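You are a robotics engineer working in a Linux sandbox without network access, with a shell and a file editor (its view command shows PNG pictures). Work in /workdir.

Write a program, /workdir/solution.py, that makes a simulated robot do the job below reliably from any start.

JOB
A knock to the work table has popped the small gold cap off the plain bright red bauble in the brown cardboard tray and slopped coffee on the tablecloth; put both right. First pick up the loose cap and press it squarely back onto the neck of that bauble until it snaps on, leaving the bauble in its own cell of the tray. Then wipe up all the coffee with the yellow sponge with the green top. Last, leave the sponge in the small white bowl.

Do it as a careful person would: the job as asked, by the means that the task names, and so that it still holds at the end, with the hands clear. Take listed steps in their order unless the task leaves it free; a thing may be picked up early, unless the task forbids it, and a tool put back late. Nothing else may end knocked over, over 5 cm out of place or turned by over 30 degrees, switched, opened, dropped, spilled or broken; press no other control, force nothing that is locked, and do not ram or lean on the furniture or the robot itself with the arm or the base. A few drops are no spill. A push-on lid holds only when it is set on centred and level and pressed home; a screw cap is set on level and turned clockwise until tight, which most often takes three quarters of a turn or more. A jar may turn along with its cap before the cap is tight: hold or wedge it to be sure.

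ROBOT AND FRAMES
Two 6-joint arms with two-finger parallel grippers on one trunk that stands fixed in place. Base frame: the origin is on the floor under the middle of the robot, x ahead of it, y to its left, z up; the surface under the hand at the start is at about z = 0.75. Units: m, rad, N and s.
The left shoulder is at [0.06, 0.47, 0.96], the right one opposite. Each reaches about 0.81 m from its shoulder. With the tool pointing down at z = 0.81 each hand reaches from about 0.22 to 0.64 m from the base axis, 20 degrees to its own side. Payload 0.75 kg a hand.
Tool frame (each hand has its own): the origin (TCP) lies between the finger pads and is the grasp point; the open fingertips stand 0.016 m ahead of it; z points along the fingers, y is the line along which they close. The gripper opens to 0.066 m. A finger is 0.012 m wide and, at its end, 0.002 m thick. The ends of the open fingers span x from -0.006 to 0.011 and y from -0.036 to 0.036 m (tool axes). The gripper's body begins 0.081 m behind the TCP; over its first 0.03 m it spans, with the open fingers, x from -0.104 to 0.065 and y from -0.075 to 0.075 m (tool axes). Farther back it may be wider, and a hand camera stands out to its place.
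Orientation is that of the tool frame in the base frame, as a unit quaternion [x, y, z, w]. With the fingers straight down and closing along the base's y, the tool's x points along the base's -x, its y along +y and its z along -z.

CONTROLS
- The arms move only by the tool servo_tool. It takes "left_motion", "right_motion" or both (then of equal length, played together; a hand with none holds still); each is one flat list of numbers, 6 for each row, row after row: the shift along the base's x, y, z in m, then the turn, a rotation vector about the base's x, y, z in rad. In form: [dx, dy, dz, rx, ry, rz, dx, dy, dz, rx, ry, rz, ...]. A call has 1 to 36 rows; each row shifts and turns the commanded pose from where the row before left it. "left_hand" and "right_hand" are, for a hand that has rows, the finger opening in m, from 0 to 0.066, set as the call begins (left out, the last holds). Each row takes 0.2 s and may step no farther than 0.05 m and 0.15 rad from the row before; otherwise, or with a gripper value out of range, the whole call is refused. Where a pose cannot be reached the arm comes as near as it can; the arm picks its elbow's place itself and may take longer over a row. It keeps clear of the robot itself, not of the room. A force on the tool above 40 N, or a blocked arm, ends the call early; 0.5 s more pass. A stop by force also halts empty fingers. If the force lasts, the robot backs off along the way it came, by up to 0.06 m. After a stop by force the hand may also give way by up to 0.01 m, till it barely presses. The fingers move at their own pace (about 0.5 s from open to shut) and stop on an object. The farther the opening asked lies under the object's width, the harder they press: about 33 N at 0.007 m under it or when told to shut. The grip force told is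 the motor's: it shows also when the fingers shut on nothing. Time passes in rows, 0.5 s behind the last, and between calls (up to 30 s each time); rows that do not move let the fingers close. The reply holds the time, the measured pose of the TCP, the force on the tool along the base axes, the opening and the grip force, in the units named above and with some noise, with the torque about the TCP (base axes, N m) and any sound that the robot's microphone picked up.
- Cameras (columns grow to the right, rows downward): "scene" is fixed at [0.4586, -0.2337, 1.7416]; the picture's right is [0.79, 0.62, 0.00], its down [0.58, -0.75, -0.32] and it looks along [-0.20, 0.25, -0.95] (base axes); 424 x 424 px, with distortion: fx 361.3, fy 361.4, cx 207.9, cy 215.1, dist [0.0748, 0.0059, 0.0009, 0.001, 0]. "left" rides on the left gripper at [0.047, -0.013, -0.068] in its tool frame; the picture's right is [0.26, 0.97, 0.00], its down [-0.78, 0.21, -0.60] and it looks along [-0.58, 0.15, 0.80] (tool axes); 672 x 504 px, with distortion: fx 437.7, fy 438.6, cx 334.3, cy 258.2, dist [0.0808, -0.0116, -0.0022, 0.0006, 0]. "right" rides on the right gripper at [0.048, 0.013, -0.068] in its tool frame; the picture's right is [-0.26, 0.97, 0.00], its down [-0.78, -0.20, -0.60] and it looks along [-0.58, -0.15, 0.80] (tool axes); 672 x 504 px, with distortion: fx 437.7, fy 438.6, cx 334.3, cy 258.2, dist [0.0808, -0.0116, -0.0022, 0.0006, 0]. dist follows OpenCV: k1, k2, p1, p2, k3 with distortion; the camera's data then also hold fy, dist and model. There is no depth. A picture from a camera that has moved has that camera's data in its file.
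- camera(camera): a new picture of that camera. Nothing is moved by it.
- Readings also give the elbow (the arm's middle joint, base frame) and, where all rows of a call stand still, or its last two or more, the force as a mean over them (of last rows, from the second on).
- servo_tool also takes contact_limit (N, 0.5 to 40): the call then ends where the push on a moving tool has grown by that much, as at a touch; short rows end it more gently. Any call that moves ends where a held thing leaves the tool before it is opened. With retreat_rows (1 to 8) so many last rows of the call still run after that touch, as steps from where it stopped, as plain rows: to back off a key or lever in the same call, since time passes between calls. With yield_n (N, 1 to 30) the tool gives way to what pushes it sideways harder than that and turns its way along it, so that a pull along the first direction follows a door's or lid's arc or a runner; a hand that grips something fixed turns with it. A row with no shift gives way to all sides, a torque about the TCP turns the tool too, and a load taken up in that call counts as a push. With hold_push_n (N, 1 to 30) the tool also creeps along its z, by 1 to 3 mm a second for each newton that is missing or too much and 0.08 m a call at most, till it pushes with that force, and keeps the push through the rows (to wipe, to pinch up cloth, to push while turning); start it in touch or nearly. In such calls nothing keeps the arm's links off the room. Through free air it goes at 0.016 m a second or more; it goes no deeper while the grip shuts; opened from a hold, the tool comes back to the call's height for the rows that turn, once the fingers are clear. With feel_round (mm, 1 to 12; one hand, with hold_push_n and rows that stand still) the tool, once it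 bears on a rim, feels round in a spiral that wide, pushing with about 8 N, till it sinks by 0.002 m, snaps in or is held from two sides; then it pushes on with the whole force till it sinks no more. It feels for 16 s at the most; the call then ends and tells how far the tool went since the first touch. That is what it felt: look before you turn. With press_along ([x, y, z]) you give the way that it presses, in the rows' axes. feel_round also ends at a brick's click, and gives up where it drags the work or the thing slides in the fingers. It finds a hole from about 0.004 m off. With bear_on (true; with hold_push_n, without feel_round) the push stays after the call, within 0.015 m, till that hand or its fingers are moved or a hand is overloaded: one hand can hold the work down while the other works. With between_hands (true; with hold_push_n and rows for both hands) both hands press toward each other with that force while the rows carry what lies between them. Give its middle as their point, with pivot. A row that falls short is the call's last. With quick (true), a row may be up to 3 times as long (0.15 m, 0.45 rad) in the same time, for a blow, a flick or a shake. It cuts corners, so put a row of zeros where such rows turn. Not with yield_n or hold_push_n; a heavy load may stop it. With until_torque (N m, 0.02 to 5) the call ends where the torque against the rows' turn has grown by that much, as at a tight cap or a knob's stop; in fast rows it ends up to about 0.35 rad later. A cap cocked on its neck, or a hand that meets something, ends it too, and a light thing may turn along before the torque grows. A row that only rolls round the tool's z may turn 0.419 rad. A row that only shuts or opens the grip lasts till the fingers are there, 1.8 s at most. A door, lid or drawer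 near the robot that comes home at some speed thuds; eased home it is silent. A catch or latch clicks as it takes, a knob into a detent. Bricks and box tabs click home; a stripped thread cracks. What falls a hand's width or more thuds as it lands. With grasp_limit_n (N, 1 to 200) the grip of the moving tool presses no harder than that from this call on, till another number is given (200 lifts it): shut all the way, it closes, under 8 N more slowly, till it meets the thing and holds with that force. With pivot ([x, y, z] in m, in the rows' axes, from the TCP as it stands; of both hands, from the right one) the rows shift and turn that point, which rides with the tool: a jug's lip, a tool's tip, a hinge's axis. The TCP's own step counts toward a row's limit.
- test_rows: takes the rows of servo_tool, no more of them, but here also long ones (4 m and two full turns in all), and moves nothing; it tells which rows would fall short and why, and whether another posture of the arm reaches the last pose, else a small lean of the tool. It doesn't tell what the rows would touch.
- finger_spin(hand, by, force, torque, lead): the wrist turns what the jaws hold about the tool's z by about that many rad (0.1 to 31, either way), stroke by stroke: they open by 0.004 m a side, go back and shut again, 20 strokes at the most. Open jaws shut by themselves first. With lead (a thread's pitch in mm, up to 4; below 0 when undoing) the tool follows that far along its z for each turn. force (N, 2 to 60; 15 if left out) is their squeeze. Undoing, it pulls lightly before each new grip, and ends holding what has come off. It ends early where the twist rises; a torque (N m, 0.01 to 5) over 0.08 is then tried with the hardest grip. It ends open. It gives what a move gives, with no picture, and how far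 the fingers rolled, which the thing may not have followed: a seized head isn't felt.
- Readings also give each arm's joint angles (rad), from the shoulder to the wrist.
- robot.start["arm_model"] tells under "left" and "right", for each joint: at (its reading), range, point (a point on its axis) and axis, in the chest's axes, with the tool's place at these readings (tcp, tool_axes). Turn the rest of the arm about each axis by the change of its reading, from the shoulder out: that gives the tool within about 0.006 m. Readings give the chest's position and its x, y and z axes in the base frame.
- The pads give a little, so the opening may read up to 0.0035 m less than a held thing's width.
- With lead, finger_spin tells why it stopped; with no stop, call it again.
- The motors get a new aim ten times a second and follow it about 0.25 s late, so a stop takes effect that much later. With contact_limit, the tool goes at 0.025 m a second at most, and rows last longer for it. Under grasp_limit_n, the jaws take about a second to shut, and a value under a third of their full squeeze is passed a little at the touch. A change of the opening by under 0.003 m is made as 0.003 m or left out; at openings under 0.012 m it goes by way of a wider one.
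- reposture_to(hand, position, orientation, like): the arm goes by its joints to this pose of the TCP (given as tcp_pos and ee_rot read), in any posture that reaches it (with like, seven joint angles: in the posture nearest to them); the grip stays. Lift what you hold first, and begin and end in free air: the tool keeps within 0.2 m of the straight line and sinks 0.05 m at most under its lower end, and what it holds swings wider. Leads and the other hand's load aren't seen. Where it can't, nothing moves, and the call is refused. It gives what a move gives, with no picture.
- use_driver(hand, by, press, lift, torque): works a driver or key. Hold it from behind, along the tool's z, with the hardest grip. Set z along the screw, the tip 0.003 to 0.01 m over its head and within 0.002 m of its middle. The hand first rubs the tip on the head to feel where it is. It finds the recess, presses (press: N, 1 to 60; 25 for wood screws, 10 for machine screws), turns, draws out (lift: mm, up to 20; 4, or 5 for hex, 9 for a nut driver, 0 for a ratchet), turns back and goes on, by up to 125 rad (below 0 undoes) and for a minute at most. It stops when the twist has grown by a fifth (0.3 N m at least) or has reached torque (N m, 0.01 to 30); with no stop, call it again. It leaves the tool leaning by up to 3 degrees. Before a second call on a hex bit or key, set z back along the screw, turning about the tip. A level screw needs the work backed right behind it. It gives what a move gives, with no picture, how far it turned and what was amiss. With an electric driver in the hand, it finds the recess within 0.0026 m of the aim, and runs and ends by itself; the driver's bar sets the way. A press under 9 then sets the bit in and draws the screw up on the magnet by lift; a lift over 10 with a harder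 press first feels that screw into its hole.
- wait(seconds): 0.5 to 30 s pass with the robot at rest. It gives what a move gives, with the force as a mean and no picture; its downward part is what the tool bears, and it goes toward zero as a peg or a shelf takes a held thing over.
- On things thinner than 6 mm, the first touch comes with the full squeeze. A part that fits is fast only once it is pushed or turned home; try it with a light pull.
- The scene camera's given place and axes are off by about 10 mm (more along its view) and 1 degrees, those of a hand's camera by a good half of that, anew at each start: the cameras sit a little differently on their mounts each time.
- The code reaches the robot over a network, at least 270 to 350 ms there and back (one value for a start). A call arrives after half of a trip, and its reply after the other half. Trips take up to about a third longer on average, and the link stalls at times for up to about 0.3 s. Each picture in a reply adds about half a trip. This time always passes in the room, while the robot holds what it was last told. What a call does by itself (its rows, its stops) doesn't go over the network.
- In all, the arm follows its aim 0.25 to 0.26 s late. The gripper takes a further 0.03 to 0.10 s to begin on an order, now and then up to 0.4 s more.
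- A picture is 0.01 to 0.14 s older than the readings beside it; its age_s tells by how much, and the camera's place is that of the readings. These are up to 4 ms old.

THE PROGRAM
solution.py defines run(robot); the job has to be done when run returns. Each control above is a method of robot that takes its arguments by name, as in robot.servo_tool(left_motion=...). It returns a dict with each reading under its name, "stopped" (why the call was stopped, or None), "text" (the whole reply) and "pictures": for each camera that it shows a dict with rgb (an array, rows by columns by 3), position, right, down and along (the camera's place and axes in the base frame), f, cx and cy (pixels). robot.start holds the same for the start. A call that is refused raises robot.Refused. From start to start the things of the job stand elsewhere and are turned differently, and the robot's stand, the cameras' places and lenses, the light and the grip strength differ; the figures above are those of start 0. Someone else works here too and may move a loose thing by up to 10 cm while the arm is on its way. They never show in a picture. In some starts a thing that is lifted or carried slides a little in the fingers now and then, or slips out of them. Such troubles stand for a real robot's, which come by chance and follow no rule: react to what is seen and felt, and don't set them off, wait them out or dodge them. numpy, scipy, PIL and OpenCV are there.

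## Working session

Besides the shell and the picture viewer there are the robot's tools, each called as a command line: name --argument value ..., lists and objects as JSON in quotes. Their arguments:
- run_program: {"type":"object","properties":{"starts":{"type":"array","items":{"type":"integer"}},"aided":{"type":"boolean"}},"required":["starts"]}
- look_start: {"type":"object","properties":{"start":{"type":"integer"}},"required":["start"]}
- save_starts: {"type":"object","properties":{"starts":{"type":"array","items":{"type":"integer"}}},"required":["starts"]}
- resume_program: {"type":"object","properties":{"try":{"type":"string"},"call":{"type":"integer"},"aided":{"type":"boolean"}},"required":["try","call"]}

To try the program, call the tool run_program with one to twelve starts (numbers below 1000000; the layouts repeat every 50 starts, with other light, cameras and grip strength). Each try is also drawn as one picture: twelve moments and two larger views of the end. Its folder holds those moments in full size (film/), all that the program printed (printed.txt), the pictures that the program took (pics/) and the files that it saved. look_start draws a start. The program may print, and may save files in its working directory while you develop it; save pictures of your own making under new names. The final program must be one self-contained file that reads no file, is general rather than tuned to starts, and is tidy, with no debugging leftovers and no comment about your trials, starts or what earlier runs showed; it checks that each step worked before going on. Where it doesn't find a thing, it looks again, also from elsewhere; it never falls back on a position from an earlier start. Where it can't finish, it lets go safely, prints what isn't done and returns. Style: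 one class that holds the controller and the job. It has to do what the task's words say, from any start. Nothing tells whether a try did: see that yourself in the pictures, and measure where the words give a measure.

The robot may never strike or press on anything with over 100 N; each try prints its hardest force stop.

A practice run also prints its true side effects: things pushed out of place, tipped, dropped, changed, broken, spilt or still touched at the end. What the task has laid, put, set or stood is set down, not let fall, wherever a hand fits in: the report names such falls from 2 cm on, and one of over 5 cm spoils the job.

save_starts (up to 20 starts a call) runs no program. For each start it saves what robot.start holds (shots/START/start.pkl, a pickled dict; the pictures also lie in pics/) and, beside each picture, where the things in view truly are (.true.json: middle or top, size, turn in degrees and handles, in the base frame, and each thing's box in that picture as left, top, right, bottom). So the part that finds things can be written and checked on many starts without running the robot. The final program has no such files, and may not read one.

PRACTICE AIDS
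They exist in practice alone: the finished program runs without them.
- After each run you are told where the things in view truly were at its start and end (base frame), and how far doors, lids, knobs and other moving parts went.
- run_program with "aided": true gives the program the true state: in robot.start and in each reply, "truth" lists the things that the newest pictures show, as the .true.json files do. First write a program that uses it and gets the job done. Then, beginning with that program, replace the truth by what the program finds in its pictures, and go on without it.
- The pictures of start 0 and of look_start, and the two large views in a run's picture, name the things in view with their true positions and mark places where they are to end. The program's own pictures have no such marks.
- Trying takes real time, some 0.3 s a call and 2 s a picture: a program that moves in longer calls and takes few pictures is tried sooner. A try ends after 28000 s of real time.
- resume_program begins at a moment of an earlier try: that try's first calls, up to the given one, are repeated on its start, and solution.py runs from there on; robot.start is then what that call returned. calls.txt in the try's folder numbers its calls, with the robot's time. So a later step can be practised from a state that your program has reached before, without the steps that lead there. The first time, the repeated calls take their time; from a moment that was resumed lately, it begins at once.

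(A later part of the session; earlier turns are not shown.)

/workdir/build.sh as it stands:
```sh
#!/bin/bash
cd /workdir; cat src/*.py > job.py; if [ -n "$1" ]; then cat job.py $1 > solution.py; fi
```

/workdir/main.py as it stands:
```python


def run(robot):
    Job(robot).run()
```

resume_program --try "081_start320" --call 68 --aided true

```text
start 320: the program ran to its end; ended at 185 s after 24 calls; force stops 0; side effects: plain bauble/cap tipped; sponge was laid on the spill, not wiped over it; picture: runs/088_start320/film.png
truly, at the start (base frame, m): plain bauble middle [0.324, 0.278, 0.786], turned -90.0 degrees; sponge middle [0.277, -0.347, 0.766]; weighing bowl middle [0.41, -0.25, 0.774], turned -90.0 degrees; bauble cap middle [0.324, 0.134, 0.823], turned -90.0 degrees; bauble cap middle [0.324, 0.206, 0.823], turned -90.0 degrees; bauble cap middle [0.396, 0.134, 0.823], turned -90.0 degrees; bauble cap middle [0.324, 0.062, 0.823], turned -90.0 degrees; bauble cap middle [0.396, 0.206, 0.823], turned -90.0 degrees; plain bauble middle [0.324, 0.134, 0.786], turned -90.0 degrees; plain bauble middle [0.324, 0.206, 0.786], turned -90.0 degrees; bauble cap middle [0.396, 0.278, 0.823], turned -90.0 degrees; plain bauble middle [0.396, 0.134, 0.786], turned -90.0 degrees; plain bauble middle [0.324, 0.062, 0.786], turned -90.0 degrees; plain bauble middle [0.396, 0.206, 0.786], turned -90.0 degrees; bauble tray middle [0.36, 0.17, 0.764], turned -90.0 degrees; plain bauble middle [0.396, 0.278, 0.786], turned -90.0 degrees
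truly, at the end (base frame, m): plain bauble middle [0.324, 0.278, 0.786], turned -90.0 degrees; sponge middle [0.277, -0.347, 0.766]; weighing bowl middle [0.41, -0.25, 0.774], turned -90.0 degrees; bauble cap middle [0.281, 0.324, 0.756], turned -107.0 degrees; bauble cap middle [0.324, 0.206, 0.823], turned -90.0 degrees; plain bauble middle [0.324, 0.206, 0.786], turned -90.0 degrees; bauble cap middle [0.396, 0.278, 0.823], turned -90.0 degrees; plain bauble middle [0.396, 0.278, 0.786], turned -90.0 degrees; bauble cap middle [0.396, 0.206, 0.823], turned -90.0 degrees; plain bauble middle [0.396, 0.206, 0.786], turned -90.0 degrees; bauble tray middle [0.36, 0.17, 0.764], turned -90.0 degrees; bauble cap middle [0.324, 0.134, 0.823], turned -90.0 degrees; plain bauble middle [0.324, 0.134, 0.786], turned -90.0 degrees; bauble cap middle [0.396, 0.134, 0.823], turned -90.0 degrees; plain bauble middle [0.396, 0.134, 0.786], turned -90.0 degrees; clear acrylic blank middle [0.497, 0.259, 0.751], turned -92.0 degrees
truly, parts that move: kitchen scale tare button slides from 0 (shut) to 2 (open) mm: -0 at the start, -0 to -0 on the way, -0 at the end; engraver switch slides from 0 (shut) to 14 (open) mm: 0 at the start, 0 to 0 on the way, 0 at the end; start key slides from 0 (shut) to 2 (open) mm: -0 at the start, -0 to -0 on the way, -0 at the end; cash box lid turns from 0 (shut) to 105 (open) degrees: -0 at the start, -0 to -0 on the way, -0 at the end; turntable switch slides from 0 (shut) to 14 (open) mm: 0 at the start, 0 to 0 on the way, 0 at the end; turntable plate turns from 0 (shut) to 360 (open) degrees: 0 at the start, -0.7 to 0 on the way, -0.6 at the end; heat press switch slides from 0 (shut) to 14 (open) mm: 0 at the start, 0 to 0 on the way,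 0 at the end
CRASH RuntimeError('the cap has tipped over where the fingers have no room')
```

```bash
cd /workdir; ./build.sh main.py; cp solution.py final_v5.py; rm -rf src_v5; cp -r src src_v5; python -c "import solution"; awk 'length>120' solution.py; wc -l solution.py; python -m pyflakes solution.py 2>/dev/null; grep -n "print(\|open(\|truth\|pickle\|#" solution.py; python - <<'E'
import re
s=open('/workdir/solution.py').read()
print([n for n in re.findall(r'def (\w+)',s) if len(re.findall(r'\b'+n+r'\b',s))<2],[n for n in re.findall(r'^([A-Z_]+) =',s,re.M) if len(re.findall(r'\b'+n+r'\b',s))<2])
E
sed -n '/def take_cap/,/def has_cap/p' solution.py
```

```text
1676 solution.py
20:# The fingers in the tool frame; y counts outward from a pad's face.
87:        print("Not done: " + "; ".join(undone) if undone else "Done: cap on, coffee wiped up, sponge in the bowl.")
111:    # ------------------------------------------------------------ geometry
199:    # ------------------------------------------------------------- the arms
398:    # --------------------------------------------------------- calibration
528:    # -------------------------------------------------- finders, from above
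682:    # ------------------------------------------------------ close-up finders
966:    # ------------------------------------------------------------ searching
1063:    # -------------------------------------------------------------- the cap
1338:    # ----------------------------------------------- the coffee and the sponge
1539:    # ------------------------------------------------------------- the bowl
['__init__'] []
    def take_cap(self, hand):
        """Pick the cap off the cloth; gives the middle of its foot in the tool frame, from the fingertips."""
        self.grip(hand, OPEN)
        self.arms[hand].mount_views.clear()
        view, patch = self.locate(hand, self.spot_cap, "cap", self.cap)
        self.cap = None
        foot = self.cap_on_cloth(view, patch.centre * [1, 1, 0] + TABLE_Z * UP, 0.03)
        if foot is None:
            return None
        hemmed_in = self.is_hemmed_in(view, foot)
        self.move(hand, foot + 0.04 * UP, DOWNWARD, **{hand + "_hand": 0.04})
        view = self.look(hand)
        self.learn_mount(hand, view)
        foot = self.cap_on_cloth(view, foot, 0.015)
        if foot is None:
            return None
        lie = self.find_lie(view, foot + 0.008 * UP)
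        if lie and lie.tilt:
            if hemmed_in:
                raise RuntimeError("the cap has tipped over where the fingers have no room")
            self.cap = self.right_cap(hand, lie)
            return None
        foot = self.feel_cloth(hand, foot, DOWNWARD)
        foot = self.cap_on_cloth(self.look(hand), foot, 0.008)
        if foot is None:
            return None
        self.settle(hand, foot + 0.002 * UP, DOWNWARD, 0.001, 6)
        self.grip(hand, 0, 200)
        if not self.has_cap(hand):
            self.grip(hand, 0.04)
            return None
        self.arms[hand].laden = True
        tip, axes = self.pose(hand)
        return axes.T @ (foot + 0.001 * UP - tip) * [1, 0, 1]

    def feel_cloth(self, hand, place, axes):
        """Touch the cloth with the fingers astride a place, and lift them; gives the place at the height felt."""
        self.settle(hand, place + 0.025 * UP, axes, 0.003, 4)
        self.move(hand, place + 0.008 * UP, axes)
        self.touch(hand, NOWHERE, place[2])
        place = np.r_[place[:2], self.pose(hand)[0][2]]
        self.dip(hand, NOWHERE, place[2] + 0.006)
        self.move(hand, place + 0.010 * UP, axes)
        return place

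    def right_cap(self, hand, lie):
        """Pinch a tipped cap lightly, so that it can swivel, and roll it onto its foot; gives its new place."""
        way, hinge = lie.way, np.cross(UP, lie.way)
        axes = self.facing(way * np.sign(way @ self.outreach(hand, lie.centre)))
        place = self.feel_cloth(hand, np.r_[lie.centre[:2], TABLE_Z], axes)
        lie = self.find_lie(self.look(hand), place + 0.008 * UP) or lie
        pivot = np.r_[lie.centre[:2], place[2] + 0.009] - 0.001 * way

        def rocked(lean, drag, sink):
            leaning = self.turn(lean * hinge) @ axes
            return pivot - drag * way - sink * UP + 0.003 * leaning[:, 2], leaning

        self.settle(hand, *rocked(0.25, 0, 0), 0.001, 4)
        self.grip(hand, 0, 12)
        for stage in ((0.25, 0.005, 0.003), (0.25, 0.008, 0.003), (0, 0.012, 0.003), (-0.25, 0.016, 0.003),
                      (-0.25, 0.016, 0.006)):
            self.move(hand, *rocked(*stage), 0.004, learn=False)
        self.press(hand, NOWHERE)
        self.let_go(hand, 0.04)
        self.move(hand, self.pose(hand)[0] + 0.04 * UP, axes)
        return place - 0.016 * way

    def cap_on_cloth(self, view, foot, leeway):
        sight = self.find_cap(view, foot + 0.004 * UP, leeway)
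        return None if sight is None else view.eye + sight * (foot[2] + 0.004 - view.eye[2]) / sight[2] - 0.004 * UP

    def has_cap(self, hand):
```

run_program --starts '[370,371,372,373,374,375,376,377,378,379,380,381]'

```text
start 370: the program ran to its end; ended at 315 s after 140 calls; force stops 0; side effects: none; picture: runs/089_start370/film.png
truly, at the start (base frame, m): plain bauble middle [0.324, 0.278, 0.786], turned -90.0 degrees; sponge middle [0.277, -0.347, 0.766]; weighing bowl middle [0.41, -0.25, 0.774], turned -90.0 degrees; bauble cap middle [0.324, 0.062, 0.823], turned -90.0 degrees; bauble cap middle [0.324, 0.134, 0.823], turned -90.0 degrees; kitchen scale tare button middle [0.489, -0.155, 0.769], slid to -0.0 (shut 0.0, open 0.002); bauble cap middle [0.324, 0.206, 0.823], turned -90.0 degrees; bauble cap middle [0.396, 0.134, 0.823], turned -90.0 degrees; plain bauble middle [0.324, 0.062, 0.786], turned -90.0 degrees; bauble cap middle [0.24, 0.02, 0.759], turned -90.0 degrees; plain bauble middle [0.324, 0.134, 0.786], turned -90.0 degrees; bauble cap middle [0.396, 0.206, 0.823], turned -90.0 degrees; plain bauble middle [0.324, 0.206, 0.786], turned -90.0 degrees; plain bauble middle [0.396, 0.134, 0.786], turned -90.0 degrees; plain bauble middle [0.396, 0.206, 0.786], turned -90.0 degrees; bauble cap middle [0.396, 0.278, 0.823], turned -90.0 degrees
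truly, at the end (base frame, m): plain bauble middle [0.322, 0.277, 0.786], turned -91.0 degrees; sponge middle [0.424, -0.243, 0.8]; weighing bowl middle [0.41, -0.25, 0.774], turned -90.0 degrees; bauble cap middle [0.321, 0.276, 0.823], turned -94.0 degrees; bauble cap middle [0.396, 0.278, 0.823], turned -90.0 degrees; heat press switch middle [0.484, 0.577, 0.771], slid to 0.0 (shut 0.0, open 0.014); plain bauble middle [0.396, 0.278, 0.786], turned -90.0 degrees; rubber stamp middle [0.49, -0.39, 0.789], turned -90.0 degrees; bauble cap middle [0.324, 0.206, 0.823], turned -90.0 degrees; white print blank middle [0.495, 0.46, 0.751], turned -90.0 degrees; gift card middle [0.495, -0.51, 0.75], turned -90.0 degrees; bauble cap middle [0.396, 0.206, 0.823], turned -90.0 degrees; plain bauble middle [0.324, 0.206, 0.786], turned -90.0 degrees; engraver switch middle [0.584, 0.287, 0.95], slid to 0.0 (shut 0.0, open 0.014); start key middle [0.63, 0.34, 0.987], slid to -0.0 (shut 0.0, open 0.002); plain bauble middle [0.396, 0.206, 0.786], turned -90.0 degrees
truly, parts that move: kitchen scale tare button slides from 0 (shut) to 2 (open) mm: -0 at the start, -0 to -0 on the way, -0 at the end; turntable switch slides from 0 (shut) to 14 (open) mm: 0 at the start, 0 to 0 on the way, 0 at the end; heat press switch slides from 0 (shut) to 14 (open) mm: 0 at the start, 0 to 0 on the way, 0 at the end; engraver switch slides from 0 (shut) to 14 (open) mm: 0 at the start, 0 to 0 on the way, 0 at the end; start key slides from 0 (shut) to 2 (open) mm: -0 at the start, -0 to -0 on the way, -0 at the end; turntable plate turns from 0 (shut) to 360 (open) degrees: 0 at the start, 0 to 0 on the way, 0 at the end
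Done: cap on, coffee wiped up, sponge in the bowl.

start 371: the program ran to its end; ended at 322 s after 143 calls; force stops 0; side effects: none; picture: runs/089_start371/film.png
truly, at the start (base frame, m): plain bauble middle [0.324, 0.278, 0.786], turned -90.0 degrees; sponge middle [0.253, -0.23, 0.766]; weighing bowl middle [0.395, -0.259, 0.774], turned -15.0 degrees; bauble cap middle [0.396, 0.206, 0.823], turned -90.0 degrees; bauble cap middle [0.396, 0.134, 0.823], turned -90.0 degrees; bauble cap middle [0.324, 0.206, 0.823], turned -90.0 degrees; bauble cap middle [0.324, 0.134, 0.823], turned -90.0 degrees; bauble cap middle [0.396, 0.278, 0.823], turned -90.0 degrees; plain bauble middle [0.396, 0.206, 0.786], turned -90.0 degrees; plain bauble middle [0.396, 0.134, 0.786], turned -90.0 degrees; plain bauble middle [0.324, 0.206, 0.786], turned -90.0 degrees; bauble cap middle [0.324, 0.062, 0.823], turned -90.0 degrees; plain bauble middle [0.324, 0.134, 0.786], turned -90.0 degrees; plain bauble middle [0.396, 0.278, 0.786], turned -90.0 degrees; engraver switch middle [0.584, 0.287, 0.95], slid to 0.0 (shut 0.0, open 0.014); bauble tray middle [0.36, 0.17, 0.764], turned -90.0 degrees
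truly, at the end (base frame, m): plain bauble middle [0.323, 0.279, 0.786], turned -90.0 degrees; sponge middle [0.408, -0.252, 0.8]; weighing bowl middle [0.395, -0.259, 0.774], turned -15.0 degrees; bauble cap middle [0.323, 0.28, 0.823], turned -91.0 degrees; bauble cap middle [0.396, 0.278, 0.823], turned -90.0 degrees; heat press switch middle [0.484, 0.577, 0.771], slid to 0.0 (shut 0.0, open 0.014); plain bauble middle [0.396, 0.278, 0.786], turned -90.0 degrees; rubber stamp middle [0.49, -0.39, 0.789], turned -90.0 degrees; bauble cap middle [0.324, 0.206, 0.823], turned -90.0 degrees; white print blank middle [0.495, 0.46, 0.751], turned -90.0 degrees; gift card middle [0.495, -0.51, 0.75], turned -90.0 degrees; bauble cap middle [0.396, 0.206, 0.823], turned -90.0 degrees; plain bauble middle [0.324, 0.206, 0.786], turned -90.0 degrees; plain bauble middle [0.396, 0.206, 0.786], turned -90.0 degrees; cash box lid middle [0.549, -0.725, 0.826], turned to -0.0 degrees (shut 0.0, open 105.0); coin middle [0.565, -0.53, 0.751], turned -90.0 degrees
truly, parts that move: engraver switch slides from 0 (shut) to 14 (open) mm: 0 at the start, 0 to 0 on the way, 0 at the end; kitchen scale tare button slides from 0 (shut) to 2 (open) mm: -0 at the start, -0 to -0 on the way, -0 at the end; heat press switch slides from 0 (shut) to 14 (open) mm: 0 at the start, 0 to 0 on the way, 0 at the end; cash box lid turns from 0 (shut) to 105 (open) degrees: -0 at the start, -0 to -0 on the way, -0 at the end; turntable switch slides from 0 (shut) to 14 (open) mm: 0 at the start, 0 to 0 on the way, 0 at the end; turntable plate turns from 0 (shut) to 360 (open) degrees: 0 at the start, 0 to 0 on the way, 0 at the end
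Not done: the sponge is not in the bowl (the sponge could not be picked up)

start 372: the program ran to its end; ended at 342 s after 152 calls; force stops 0; side effects: none; picture: runs/089_start372/film.png
truly, at the start (base frame, m): plain bauble middle [0.374, 0.278, 0.786], turned -90.0 degrees; sponge middle [0.269, -0.203, 0.766]; weighing bowl middle [0.445, -0.252, 0.774], turned -180.0 degrees; bauble cap middle [0.374, 0.134, 0.823], turned -90.0 degrees; bauble cap middle [0.374, 0.206, 0.823], turned -90.0 degrees; kitchen scale tare button middle [0.539, -0.155, 0.769], slid to -0.0 (shut 0.0, open 0.002); bauble cap middle [0.374, 0.062, 0.823], turned -90.0 degrees; bauble cap middle [0.446, 0.134, 0.823], turned -90.0 degrees; bauble cap middle [0.446, 0.206, 0.823], turned -90.0 degrees; plain bauble middle [0.374, 0.134, 0.786], turned -90.0 degrees; plain bauble middle [0.374, 0.206, 0.786], turned -90.0 degrees; plain bauble middle [0.374, 0.062, 0.786], turned -90.0 degrees; bauble cap middle [0.446, 0.278, 0.823], turned -90.0 degrees; plain bauble middle [0.446, 0.134, 0.786], turned -90.0 degrees; plain bauble middle [0.446, 0.206, 0.786], turned -90.0 degrees; transfer sheet middle [0.57, -0.28, 0.751], its own corners [[0.525, -0.235, 0.75], [0.525, -0.325, 0.75], [0.615, -0.325, 0.75], [0.615, -0.235, 0.75]], 100% lying open
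truly, at the end (base frame, m): plain bauble middle [0.375, 0.277, 0.786], turned -91.0 degrees; sponge middle [0.457, -0.245, 0.8]; weighing bowl middle [0.445, -0.252, 0.774], turned -180.0 degrees; bauble cap middle [0.375, 0.276, 0.823], turned -73.0 degrees; bauble cap middle [0.446, 0.278, 0.823], turned -90.0 degrees; bauble cap middle [0.374, 0.206, 0.823], turned -90.0 degrees; plain bauble middle [0.446, 0.278, 0.786], turned -90.0 degrees; rubber stamp middle [0.54, -0.39, 0.789], turned -90.0 degrees; plain bauble middle [0.374, 0.206, 0.786], turned -90.0 degrees; white print blank middle [0.545, 0.46, 0.751], turned -90.0 degrees; gift card middle [0.545, -0.51, 0.75], turned -90.0 degrees; bauble cap middle [0.446, 0.206, 0.823], turned -90.0 degrees; cash box key middle [0.52, -0.723, 0.79], turned to 0.0 degrees (shut 0.0, open 90.0); plain bauble middle [0.446, 0.206, 0.786], turned -90.0 degrees
truly, parts that move: kitchen scale tare button slides from 0 (shut) to 2 (open) mm: -0 at the start, -0 to -0 on the way, -0 at the end; turntable switch slides from 0 (shut) to 14 (open) mm: 0 at the start, 0 to 0 on the way, 0 at the end; turntable plate turns from 0 (shut) to 360 (open) degrees: 0 at the start, 0 to 0 on the way, 0 at the end; cash box key turns from 0 (shut) to 90 (open) degrees: 0 at the start, 0 to 0 on the way, 0 at the end
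Done: cap on, coffee wiped up, sponge in the bowl.

start 373: the program ran to its end; ended at 502 s after 238 calls; force stops 0; side effects: none; picture: runs/089_start373/film.png
truly, at the start (base frame, m): plain bauble middle [0.424, 0.278, 0.786], turned -90.0 degrees; sponge middle [0.366, -0.323, 0.766]; weighing bowl middle [0.51, -0.263, 0.774], turned -21.0 degrees; bauble cap middle [0.424, 0.134, 0.823], turned -90.0 degrees; bauble cap middle [0.424, 0.062, 0.823], turned -90.0 degrees; bauble cap middle [0.424, 0.206, 0.823], turned -90.0 degrees; plain bauble middle [0.424, 0.134, 0.786], turned -90.0 degrees; kitchen scale tare button middle [0.589, -0.155, 0.769], slid to -0.0 (shut 0.0, open 0.002); plain bauble middle [0.424, 0.062, 0.786], turned -90.0 degrees; plain bauble middle [0.424, 0.206, 0.786], turned -90.0 degrees; bauble cap middle [0.34, 0.02, 0.759], turned -90.0 degrees; bauble cap middle [0.496, 0.134, 0.823], turned -90.0 degrees; bauble cap middle [0.496, 0.206, 0.823], turned -90.0 degrees; rubber stamp middle [0.59, -0.39, 0.789], turned -90.0 degrees; transfer sheet middle [0.62, -0.28, 0.751], its own corners [[0.575, -0.235, 0.75], [0.575, -0.325, 0.75], [0.665, -0.325, 0.75], [0.665, -0.235, 0.75]], 100% lying open; plain bauble middle [0.496, 0.134, 0.786], turned -90.0 degrees
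truly, at the end (base frame, m): plain bauble middle [0.432, 0.279, 0.786], turned -81.0 degrees; sponge middle [0.524, -0.258, 0.8]; weighing bowl middle [0.51, -0.263, 0.774], turned -21.0 degrees; bauble cap middle [0.437, 0.279, 0.823], turned -90.0 degrees; bauble cap middle [0.496, 0.278, 0.823], turned -90.0 degrees; bauble cap middle [0.424, 0.206, 0.823], turned -90.0 degrees; plain bauble middle [0.496, 0.278, 0.786], turned -90.0 degrees; plain bauble middle [0.424, 0.206, 0.786], turned -90.0 degrees; bauble cap middle [0.496, 0.206, 0.823], turned -90.0 degrees
truly, parts that move: kitchen scale tare button slides from 0 (shut) to 2 (open) mm: -0 at the start, -0 to -0 on the way, -0 at the end; turntable switch slides from 0 (shut) to 14 (open) mm: 0 at the start, 0 to 0 on the way, 0 at the end; turntable plate turns from 0 (shut) to 360 (open) degrees: 0 at the start, 0 to 0 on the way, 0 at the end; cash box lid turns from 0 (shut) to 105 (open) degrees: -0 at the start, -0 to -0 on the way, -0 at the end
Done: cap on, coffee wiped up, sponge in the bowl.

start 374: the program ran to its end; ended at 381 s after 175 calls; force stops 0; side effects: none; picture: runs/089_start374/film.png
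truly, at the start (base frame, m): plain bauble middle [0.374, 0.278, 0.786], turned -90.0 degrees; sponge middle [0.273, -0.188, 0.766]; weighing bowl middle [0.44, -0.345, 0.774], turned -93.0 degrees; bauble cap middle [0.374, 0.134, 0.823], turned -90.0 degrees; bauble cap middle [0.374, 0.062, 0.823], turned -90.0 degrees; bauble cap middle [0.374, 0.206, 0.823], turned -90.0 degrees; bauble cap middle [0.446, 0.134, 0.823], turned -90.0 degrees; plain bauble middle [0.374, 0.134, 0.786], turned -90.0 degrees; bauble cap middle [0.446, 0.206, 0.823], turned -90.0 degrees; plain bauble middle [0.374, 0.062, 0.786], turned -90.0 degrees; plain bauble middle [0.374, 0.206, 0.786], turned -90.0 degrees; plain bauble middle [0.446, 0.134, 0.786], turned -90.0 degrees; plain bauble middle [0.446, 0.206, 0.786], turned -90.0 degrees; bauble cap middle [0.446, 0.278, 0.823], turned -90.0 degrees; bauble tray middle [0.41, 0.17, 0.764], turned -90.0 degrees; bauble cap middle [0.29, 0.02, 0.759], turned -90.0 degrees
truly, at the end (base frame, m): plain bauble middle [0.373, 0.279, 0.786], turned -90.0 degrees; sponge middle [0.389, -0.374, 0.8]; weighing bowl middle [0.376, -0.377, 0.774], turned -92.0 degrees; bauble cap middle [0.372, 0.28, 0.823], turned -93.0 degrees; bauble cap middle [0.446, 0.278, 0.823], turned -90.0 degrees; bauble cap middle [0.374, 0.206, 0.823], turned -90.0 degrees; plain bauble middle [0.446, 0.278, 0.786], turned -90.0 degrees; heat press switch middle [0.534, 0.577, 0.771], slid to 0.0 (shut 0.0, open 0.014); rubber stamp middle [0.54, -0.39, 0.789], turned -90.0 degrees; gift card middle [0.545, -0.51, 0.75], turned -90.0 degrees; white print blank middle [0.545, 0.46, 0.751], turned -90.0 degrees; plain bauble middle [0.374, 0.206, 0.786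], turned -90.0 degrees; bauble cap middle [0.446, 0.206, 0.823], turned -90.0 degrees; cash box key middle [0.52, -0.723, 0.79], turned to 0.0 degrees (shut 0.0, open 90.0); plain bauble middle [0.446, 0.206, 0.786], turned -90.0 degrees; engraver switch middle [0.634, 0.287, 0.95], slid to 0.0 (shut 0.0, open 0.014)
truly, parts that move: kitchen scale tare button slides from 0 (shut) to 2 (open) mm: -0 at the start, -0 to -0 on the way, -0 at the end; heat press switch slides from 0 (shut) to 14 (open) mm: 0 at the start, 0 to 0 on the way, 0 at the end; engraver switch slides from 0 (shut) to 14 (open) mm: 0 at the start, 0 to 0 on the way, 0 at the end; turntable switch slides from 0 (shut) to 14 (open) mm: 0 at the start, 0 to 0 on the way, 0 at the end; turntable plate turns from 0 (shut) to 360 (open) degrees: 0 at the start, 0 to 0 on the way, 0 at the end; cash box lid turns from 0 (shut) to 105 (open) degrees: -0 at the start, -0 to -0 on the way, -0 at the end; cash box key turns from 0 (shut) to 90 (open) degrees: 0 at the start, 0 to 0 on the way, 0 at the end
Done: cap on, coffee wiped up, sponge in the bowl.

start 375: the program ran to its end; ended at 296 s after 127 calls; force stops 0; side effects: none; picture: runs/089_start375/film.png
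truly, at the start (base frame, m): plain bauble middle [0.424, 0.328, 0.786], turned -90.0 degrees; sponge middle [0.334, -0.227, 0.766]; weighing bowl middle [0.472, -0.325, 0.774], turned -66.0 degrees; bauble cap middle [0.424, 0.112, 0.823], turned -90.0 degrees; bauble cap middle [0.424, 0.184, 0.823], turned -90.0 degrees; bauble cap middle [0.424, 0.256, 0.823], turned -90.0 degrees; plain bauble middle [0.424, 0.112, 0.786], turned -90.0 degrees; plain bauble middle [0.424, 0.184, 0.786], turned -90.0 degrees; bauble cap middle [0.496, 0.184, 0.823], turned -90.0 degrees; bauble cap middle [0.34, 0.07, 0.759], turned -90.0 degrees; plain bauble middle [0.424, 0.256, 0.786], turned -90.0 degrees; bauble cap middle [0.496, 0.256, 0.823], turned -90.0 degrees; plain bauble middle [0.496, 0.184, 0.786], turned -90.0 degrees; bauble tray middle [0.46, 0.22, 0.764], turned -90.0 degrees; plain bauble middle [0.496, 0.256, 0.786], turned -90.0 degrees; bauble cap middle [0.496, 0.328, 0.823], turned -90.0 degrees
truly, at the end (base frame, m): plain bauble middle [0.422, 0.329, 0.786], turned -90.0 degrees; sponge middle [0.485, -0.323, 0.801]; weighing bowl middle [0.472, -0.325, 0.774], turned -66.0 degrees; bauble cap middle [0.42, 0.329, 0.823], turned -90.0 degrees; bauble cap middle [0.496, 0.328, 0.823], turned -90.0 degrees; bauble cap middle [0.424, 0.256, 0.823], turned -90.0 degrees; plain bauble middle [0.496, 0.328, 0.786], turned -90.0 degrees; plain bauble middle [0.424, 0.256, 0.786], turned -90.0 degrees; bauble cap middle [0.496, 0.256, 0.823], turned -90.0 degrees; bauble cap middle [0.424, 0.184, 0.823], turned -90.0 degrees; plain bauble middle [0.496, 0.256, 0.786], turned -90.0 degrees; cash box key middle [0.57, -0.673, 0.79], turned to 0.0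 degrees (shut 0.0, open 90.0); plain bauble middle [0.424, 0.184, 0.786], turned -90.0 degrees; heat press switch middle [0.584, 0.627, 0.771], slid to 0.0 (shut 0.0, open 0.014)
truly, parts that move: kitchen scale tare button slides from 0 (shut) to 2 (open) mm: -0 at the start, -0 to -0 on the way, -0 at the end; turntable switch slides from 0 (shut) to 14 (open) mm: 0 at the start, 0 to 0 on the way, 0 at the end; cash box lid turns from 0 (shut) to 105 (open) degrees: -0 at the start, -0 to -0 on the way, -0 at the end; heat press switch slides from 0 (shut) to 14 (open) mm: 0 at the start, 0 to 0 on the way, 0 at the end; turntable plate turns from 0 (shut) to 360 (open) degrees: 0 at the start, 0 to 0 on the way, 0 at the end; cash box key turns from 0 (shut) to 90 (open) degrees: 0 at the start, 0 to 0 on the way, 0 at the end
Done: cap on, coffee wiped up, sponge in the bowl.

start 376: the program ran to its end; ended at 287 s after 126 calls; force stops 0; side effects: none; picture: runs/089_start376/film.png
truly, at the start (base frame, m): plain bauble middle [0.374, 0.278, 0.786], turned -90.0 degrees; sponge middle [0.339, -0.309, 0.766]; weighing bowl middle [0.441, -0.372, 0.774], turned -89.0 degrees; bauble cap middle [0.374, 0.062, 0.823], turned -90.0 degrees; bauble cap middle [0.374, 0.134, 0.823], turned -90.0 degrees; bauble cap middle [0.446, 0.134, 0.823], turned -90.0 degrees; plain bauble middle [0.374, 0.062, 0.786], turned -90.0 degrees; plain bauble middle [0.374, 0.134, 0.786], turned -90.0 degrees; bauble cap middle [0.374, 0.206, 0.823], turned -90.0 degrees; plain bauble middle [0.446, 0.134, 0.786], turned -90.0 degrees; bauble cap middle [0.446, 0.206, 0.823], turned -90.0 degrees; plain bauble middle [0.374, 0.206, 0.786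], turned -90.0 degrees; bauble cap middle [0.29, 0.02, 0.759], turned -90.0 degrees; bauble tray middle [0.41, 0.17, 0.764], turned -90.0 degrees; plain bauble middle [0.446, 0.206, 0.786], turned -90.0 degrees; bauble cap middle [0.446, 0.278, 0.823], turned -90.0 degrees
truly, at the end (base frame, m): plain bauble middle [0.372, 0.279, 0.786], turned -91.0 degrees; sponge middle [0.454, -0.369, 0.8]; weighing bowl middle [0.441, -0.372, 0.774], turned -89.0 degrees; bauble cap middle [0.369, 0.28, 0.823], turned -73.0 degrees; bauble cap middle [0.446, 0.278, 0.823], turned -90.0 degrees; bauble cap middle [0.374, 0.206, 0.823], turned -90.0 degrees; plain bauble middle [0.446, 0.278, 0.786], turned -90.0 degrees; rubber stamp middle [0.54, -0.39, 0.789], turned -90.0 degrees; white print blank middle [0.545, 0.46, 0.751], turned -90.0 degrees; gift card middle [0.545, -0.51, 0.75], turned -90.0 degrees; plain bauble middle [0.374, 0.206, 0.786], turned -90.0 degrees; bauble cap middle [0.446, 0.206, 0.823], turned -90.0 degrees; plain bauble middle [0.446, 0.206, 0.786], turned -90.0 degrees
truly, parts that move: kitchen scale tare button slides from 0 (shut) to 2 (open) mm: -0 at the start, -0 to -0 on the way, -0 at the end; turntable switch slides from 0 (shut) to 14 (open) mm: 0 at the start, 0 to 0 on the way, 0 at the end; cash box lid turns from 0 (shut) to 105 (open) degrees: -0 at the start, -0 to -0 on the way, -0 at the end; turntable plate turns from 0 (shut) to 360 (open) degrees: 0 at the start, 0 to 0 on the way, 0 at the end
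Done: cap on, coffee wiped up, sponge in the bowl.

start 377: the program ran to its end; ended at 310 s after 136 calls; force stops 0; side effects: none; picture: runs/089_start377/film.png
truly, at the start (base frame, m): plain bauble middle [0.374, 0.228, 0.786], turned -90.0 degrees; sponge middle [0.357, -0.318, 0.766]; weighing bowl middle [0.46, -0.3, 0.774], turned -90.0 degrees; bauble cap middle [0.374, 0.084, 0.823], turned -90.0 degrees; bauble cap middle [0.374, 0.012, 0.823], turned -90.0 degrees; bauble cap middle [0.374, 0.156, 0.823], turned -90.0 degrees; bauble cap middle [0.446, 0.084, 0.823], turned -90.0 degrees; plain bauble middle [0.374, 0.084, 0.786], turned -90.0 degrees; plain bauble middle [0.374, 0.012, 0.786], turned -90.0 degrees; bauble cap middle [0.446, 0.156, 0.823], turned -90.0 degrees; plain bauble middle [0.374, 0.156, 0.786], turned -90.0 degrees; plain bauble middle [0.446, 0.084, 0.786], turned -90.0 degrees; bauble tray middle [0.41, 0.12, 0.764], turned -90.0 degrees; plain bauble middle [0.446, 0.156, 0.786], turned -90.0 degrees; bauble cap middle [0.29, -0.03, 0.759], turned -90.0 degrees; plain bauble middle [0.446, 0.228, 0.786], turned -90.0 degrees
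truly, at the end (base frame, m): plain bauble middle [0.374, 0.228, 0.786], turned -90.0 degrees; sponge middle [0.473, -0.298, 0.8]; weighing bowl middle [0.46, -0.3, 0.774], turned -90.0 degrees; bauble cap middle [0.374, 0.227, 0.823], turned -90.0 degrees; heat press switch middle [0.534, 0.527, 0.771], slid to 0.0 (shut 0.0, open 0.014); rubber stamp middle [0.54, -0.44, 0.789], turned -90.0 degrees; bauble cap middle [0.446, 0.228, 0.823], turned -90.0 degrees; gift card middle [0.545, -0.56, 0.75], turned -90.0 degrees; white print blank middle [0.545, 0.41, 0.751], turned -90.0 degrees; plain bauble middle [0.446, 0.228, 0.786], turned -90.0 degrees; bauble cap middle [0.374, 0.156, 0.823], turned -90.0 degrees
truly, parts that move: kitchen scale tare button slides from 0 (shut) to 2 (open) mm: -0 at the start, -0 to -0 on the way, -0 at the end; heat press switch slides from 0 (shut) to 14 (open) mm: 0 at the start, 0 to 0 on the way, 0 at the end; turntable switch slides from 0 (shut) to 14 (open) mm: 0 at the start, 0 to 0 on the way, 0 at the end; turntable plate turns from 0 (shut) to 360 (open) degrees: 0 at the start, 0 to 0 on the way, 0 at the end
Done: cap on, coffee wiped up, sponge in the bowl.

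start 378: the program ran to its end; ended at 461 s after 217 calls; force stops 0; side effects: none; picture: runs/089_start378/film.png
truly, at the start (base frame, m): plain bauble middle [0.374, 0.328, 0.786], turned -90.0 degrees; sponge middle [0.272, -0.285, 0.766]; weighing bowl middle [0.406, -0.265, 0.774], turned 9.0 degrees; bauble cap middle [0.374, 0.184, 0.823], turned -90.0 degrees; bauble cap middle [0.374, 0.256, 0.823], turned -90.0 degrees; bauble cap middle [0.446, 0.184, 0.823], turned -90.0 degrees; bauble cap middle [0.374, 0.112, 0.823], turned -90.0 degrees; bauble cap middle [0.446, 0.256, 0.823], turned -90.0 degrees; plain bauble middle [0.374, 0.184, 0.786], turned -90.0 degrees; plain bauble middle [0.374, 0.256, 0.786], turned -90.0 degrees; plain bauble middle [0.446, 0.184, 0.786], turned -90.0 degrees; plain bauble middle [0.374, 0.112, 0.786], turned -90.0 degrees; bauble cap middle [0.446, 0.328, 0.823], turned -90.0 degrees; kitchen scale tare button middle [0.539, -0.105, 0.769], slid to -0.0 (shut 0.0, open 0.002); plain bauble middle [0.446, 0.256, 0.786], turned -90.0 degrees; bauble tray middle [0.41, 0.22, 0.764], turned -90.0 degrees
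truly, at the end (base frame, m): plain bauble middle [0.372, 0.329, 0.786], turned -91.0 degrees; sponge middle [0.404, -0.342, 0.8]; weighing bowl middle [0.393, -0.35, 0.774], turned 8.0 degrees; bauble cap middle [0.37, 0.331, 0.823], turned -94.0 degrees; bauble cap middle [0.446, 0.328, 0.823], turned -90.0 degrees; bauble cap middle [0.374, 0.256, 0.823], turned -90.0 degrees; plain bauble middle [0.446, 0.328, 0.786], turned -90.0 degrees; plain bauble middle [0.374, 0.256, 0.786], turned -90.0 degrees; bauble cap middle [0.446, 0.256, 0.823], turned -90.0 degrees; plain bauble middle [0.446, 0.256, 0.786], turned -90.0 degrees; bauble cap middle [0.374, 0.184, 0.823], turned -90.0 degrees; cash box key middle [0.52, -0.673, 0.79], turned to 0.0 degrees (shut 0.0, open 90.0); heat press switch middle [0.534, 0.627, 0.771], slid to 0.0 (shut 0.0, open 0.014); white print blank middle [0.545, 0.51, 0.751], turned -90.0 degrees; gift card middle [0.545, -0.46, 0.75], turned -90.0 degrees; rubber stamp middle [0.54, -0.34, 0.789], turned -90.0 degrees
truly, parts that move: kitchen scale tare button slides from 0 (shut) to 2 (open) mm: -0 at the start, -0 to -0 on the way, -0 at the end; heat press switch slides from 0 (shut) to 14 (open) mm: 0 at the start, 0 to 0 on the way, 0 at the end; engraver switch slides from 0 (shut) to 14 (open) mm: 0 at the start, 0 to 0 on the way, 0 at the end; turntable switch slides from 0 (shut) to 14 (open) mm: 0 at the start, 0 to 0 on the way, 0 at the end; turntable plate turns from 0 (shut) to 360 (open) degrees: 0 at the start, 0 to 0 on the way, 0 at the end; cash box lid turns from 0 (shut) to 105 (open) degrees: -0 at the start, -0 to -0 on the way, -0 at the end; cash box key turns from 0 (shut) to 90 (open) degrees: 0 at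 the start, 0 to 0 on the way, 0 at the end
Done: cap on, coffee wiped up, sponge in the bowl.

start 379: the program ran to its end; ended at 311 s after 140 calls; force stops 0; side effects: none; picture: runs/089_start379/film.png
truly, at the start (base frame, m): plain bauble middle [0.424, 0.328, 0.786], turned -90.0 degrees; sponge middle [0.335, -0.302, 0.766]; weighing bowl middle [0.487, -0.306, 0.774], turned -144.0 degrees; bauble cap middle [0.424, 0.184, 0.823], turned -90.0 degrees; bauble cap middle [0.424, 0.256, 0.823], turned -90.0 degrees; bauble cap middle [0.424, 0.112, 0.823], turned -90.0 degrees; bauble cap middle [0.496, 0.184, 0.823], turned -90.0 degrees; bauble cap middle [0.496, 0.256, 0.823], turned -90.0 degrees; plain bauble middle [0.424, 0.184, 0.786], turned -90.0 degrees; plain bauble middle [0.424, 0.256, 0.786], turned -90.0 degrees; plain bauble middle [0.424, 0.112, 0.786], turned -90.0 degrees; bauble cap middle [0.496, 0.328, 0.823], turned -90.0 degrees; plain bauble middle [0.496, 0.184, 0.786], turned -90.0 degrees; plain bauble middle [0.496, 0.256, 0.786], turned -90.0 degrees; bauble tray middle [0.46, 0.22, 0.764], turned -90.0 degrees; plain bauble middle [0.496, 0.328, 0.786], turned -90.0 degrees
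truly, at the end (base frame, m): plain bauble middle [0.423, 0.328, 0.786], turned -90.0 degrees; sponge middle [0.499, -0.3, 0.8]; weighing bowl middle [0.487, -0.306, 0.774], turned -144.0 degrees; bauble cap middle [0.422, 0.327, 0.823], turned -66.0 degrees; bauble cap middle [0.496, 0.328, 0.823], turned -90.0 degrees; bauble cap middle [0.424, 0.256, 0.823], turned -90.0 degrees; plain bauble middle [0.496, 0.328, 0.786], turned -90.0 degrees; plain bauble middle [0.424, 0.256, 0.786], turned -90.0 degrees; bauble cap middle [0.496, 0.256, 0.823], turned -90.0 degrees; bauble cap middle [0.424, 0.184, 0.823], turned -90.0 degrees; plain bauble middle [0.496, 0.256, 0.786], turned -90.0 degrees; cash box key middle [0.57, -0.673, 0.79], turned to 0.0 degrees (shut 0.0, open 90.0); plain bauble middle [0.424, 0.184, 0.786], turned -90.0 degrees
truly, parts that move: cash box key turns from 0 (shut) to 90 (open) degrees: 0 at the start, 0 to 0 on the way, 0 at the end; turntable switch slides from 0 (shut) to 14 (open) mm: 0 at the start, 0 to 0 on the way, 0 at the end; kitchen scale tare button slides from 0 (shut) to 2 (open) mm: -0 at the start, -0 to -0 on the way, -0 at the end; turntable plate turns from 0 (shut) to 360 (open) degrees: 0 at the start, 0 to 0 on the way, 0 at the end; cash box lid turns from 0 (shut) to 105 (open) degrees: -0 at the start, -0 to -0 on the way, -0 at the end
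Done: cap on, coffee wiped up, sponge in the bowl.

start 380: the program ran to its end; ended at 281 s after 117 calls; force stops 0; side effects: none; picture: runs/089_start380/film.png
truly, at the start (base frame, m): plain bauble middle [0.374, 0.278, 0.786], turned -90.0 degrees; sponge middle [0.263, -0.237, 0.766]; weighing bowl middle [0.459, -0.277, 0.774], turned -24.0 degrees; bauble cap middle [0.374, 0.062, 0.823], turned -90.0 degrees; bauble cap middle [0.374, 0.134, 0.823], turned -90.0 degrees; bauble cap middle [0.374, 0.206, 0.823], turned -90.0 degrees; plain bauble middle [0.374, 0.062, 0.786], turned -90.0 degrees; plain bauble middle [0.374, 0.134, 0.786], turned -90.0 degrees; bauble cap middle [0.446, 0.134, 0.823], turned -90.0 degrees; kitchen scale tare button middle [0.539, -0.155, 0.769], slid to -0.0 (shut 0.0, open 0.002); plain bauble middle [0.374, 0.206, 0.786], turned -90.0 degrees; bauble cap middle [0.446, 0.206, 0.823], turned -90.0 degrees; plain bauble middle [0.446, 0.134, 0.786], turned -90.0 degrees; bauble tray middle [0.41, 0.17, 0.764], turned -90.0 degrees; plain bauble middle [0.446, 0.206, 0.786], turned -90.0 degrees; transfer sheet middle [0.57, -0.28, 0.751], its own corners [[0.525, -0.235, 0.75], [0.525, -0.325, 0.75], [0.615, -0.325, 0.75], [0.615, -0.235, 0.75]], 100% lying open
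truly, at the end (base frame, m): plain bauble middle [0.373, 0.278, 0.786], turned -90.0 degrees; sponge middle [0.47, -0.27, 0.8]; weighing bowl middle [0.459, -0.277, 0.774], turned -24.0 degrees; bauble cap middle [0.373, 0.278, 0.823], turned -90.0 degrees; bauble cap middle [0.446, 0.278, 0.823], turned -90.0 degrees; bauble cap middle [0.374, 0.206, 0.823], turned -90.0 degrees; plain bauble middle [0.446, 0.278, 0.786], turned -90.0 degrees; rubber stamp middle [0.54, -0.39, 0.789], turned -90.0 degrees; white print blank middle [0.545, 0.46, 0.751], turned -90.0 degrees; plain bauble middle [0.374, 0.206, 0.786], turned -90.0 degrees; gift card middle [0.545, -0.51, 0.75], turned -90.0 degrees; bauble cap middle [0.446, 0.206, 0.823], turned -90.0 degrees; cash box key middle [0.52, -0.723, 0.79], turned to 0.0 degrees (shut 0.0, open 90.0); plain bauble middle [0.446, 0.206, 0.786], turned -90.0 degrees
truly, parts that move: kitchen scale tare button slides from 0 (shut) to 2 (open) mm: -0 at the start, -0 to -0 on the way, -0 at the end; turntable switch slides from 0 (shut) to 14 (open) mm: 0 at the start, 0 to 0 on the way, 0 at the end; turntable plate turns from 0 (shut) to 360 (open) degrees: 0 at the start, 0 to 0 on the way, 0 at the end; cash box lid turns from 0 (shut) to 105 (open) degrees: -0 at the start, -0 to -0 on the way, -0 at the end; cash box key turns from 0 (shut) to 90 (open) degrees: 0 at the start, 0 to 0 on the way, 0 at the end
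Done: cap on, coffee wiped up, sponge in the bowl.

start 381: the program ran to its end; ended at 339 s after 150 calls; force stops 0; side effects: none; picture: runs/089_start381/film.png
truly, at the start (base frame, m): plain bauble middle [0.374, 0.278, 0.786], turned -90.0 degrees; sponge middle [0.297, -0.286, 0.766]; weighing bowl middle [0.456, -0.283, 0.774], turned -7.0 degrees; bauble cap middle [0.374, 0.062, 0.823], turned -90.0 degrees; bauble cap middle [0.374, 0.134, 0.823], turned -90.0 degrees; bauble cap middle [0.446, 0.134, 0.823], turned -90.0 degrees; bauble cap middle [0.374, 0.206, 0.823], turned -90.0 degrees; plain bauble middle [0.374, 0.062, 0.786], turned -90.0 degrees; plain bauble middle [0.374, 0.134, 0.786], turned -90.0 degrees; bauble cap middle [0.446, 0.206, 0.823], turned -90.0 degrees; plain bauble middle [0.446, 0.134, 0.786], turned -90.0 degrees; plain bauble middle [0.374, 0.206, 0.786], turned -90.0 degrees; bauble cap middle [0.29, 0.02, 0.759], turned -90.0 degrees; bauble tray middle [0.41, 0.17, 0.764], turned -90.0 degrees; plain bauble middle [0.446, 0.206, 0.786], turned -90.0 degrees; bauble cap middle [0.446, 0.278, 0.823], turned -90.0 degrees
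truly, at the end (base frame, m): plain bauble middle [0.372, 0.279, 0.786], turned -90.0 degrees; sponge middle [0.469, -0.276, 0.8]; weighing bowl middle [0.456, -0.283, 0.774], turned -7.0 degrees; bauble cap middle [0.371, 0.28, 0.823], turned -99.0 degrees; bauble cap middle [0.446, 0.278, 0.823], turned -90.0 degrees; bauble cap middle [0.374, 0.206, 0.823], turned -90.0 degrees; plain bauble middle [0.446, 0.278, 0.786], turned -90.0 degrees; rubber stamp middle [0.54, -0.39, 0.789], turned -90.0 degrees; plain bauble middle [0.374, 0.206, 0.786], turned -90.0 degrees; white print blank middle [0.545, 0.46, 0.751], turned -90.0 degrees; bauble cap middle [0.446, 0.206, 0.823], turned -90.0 degrees; gift card middle [0.545, -0.51, 0.75], turned -90.0 degrees; cash box key middle [0.52, -0.723, 0.79], turned to 0.0 degrees (shut 0.0, open 90.0); plain bauble middle [0.446, 0.206, 0.786], turned -90.0 degrees; engraver switch middle [0.634, 0.287, 0.95], slid to 0.0 (shut 0.0, open 0.014); bauble cap middle [0.374, 0.134, 0.823], turned -90.0 degrees
truly, parts that move: kitchen scale tare button slides from 0 (shut) to 2 (open) mm: -0 at the start, -0 to -0 on the way, -0 at the end; engraver switch slides from 0 (shut) to 14 (open) mm: 0 at the start, 0 to 0 on the way, 0 at the end; turntable switch slides from 0 (shut) to 14 (open) mm: 0 at the start, 0 to 0 on the way, 0 at the end; turntable plate turns from 0 (shut) to 360 (open) degrees: 0 at the start, 0 to 0 on the way, 0 at the end; cash box lid turns from 0 (shut) to 105 (open) degrees: -0 at the start, -0 to -0 on the way, -0 at the end; cash box key turns from 0 (shut) to 90 (open) degrees: 0 at the start, 0 to 0 on the way, 0 at the end
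Done: cap on, coffee wiped up, sponge in the bowl.
```

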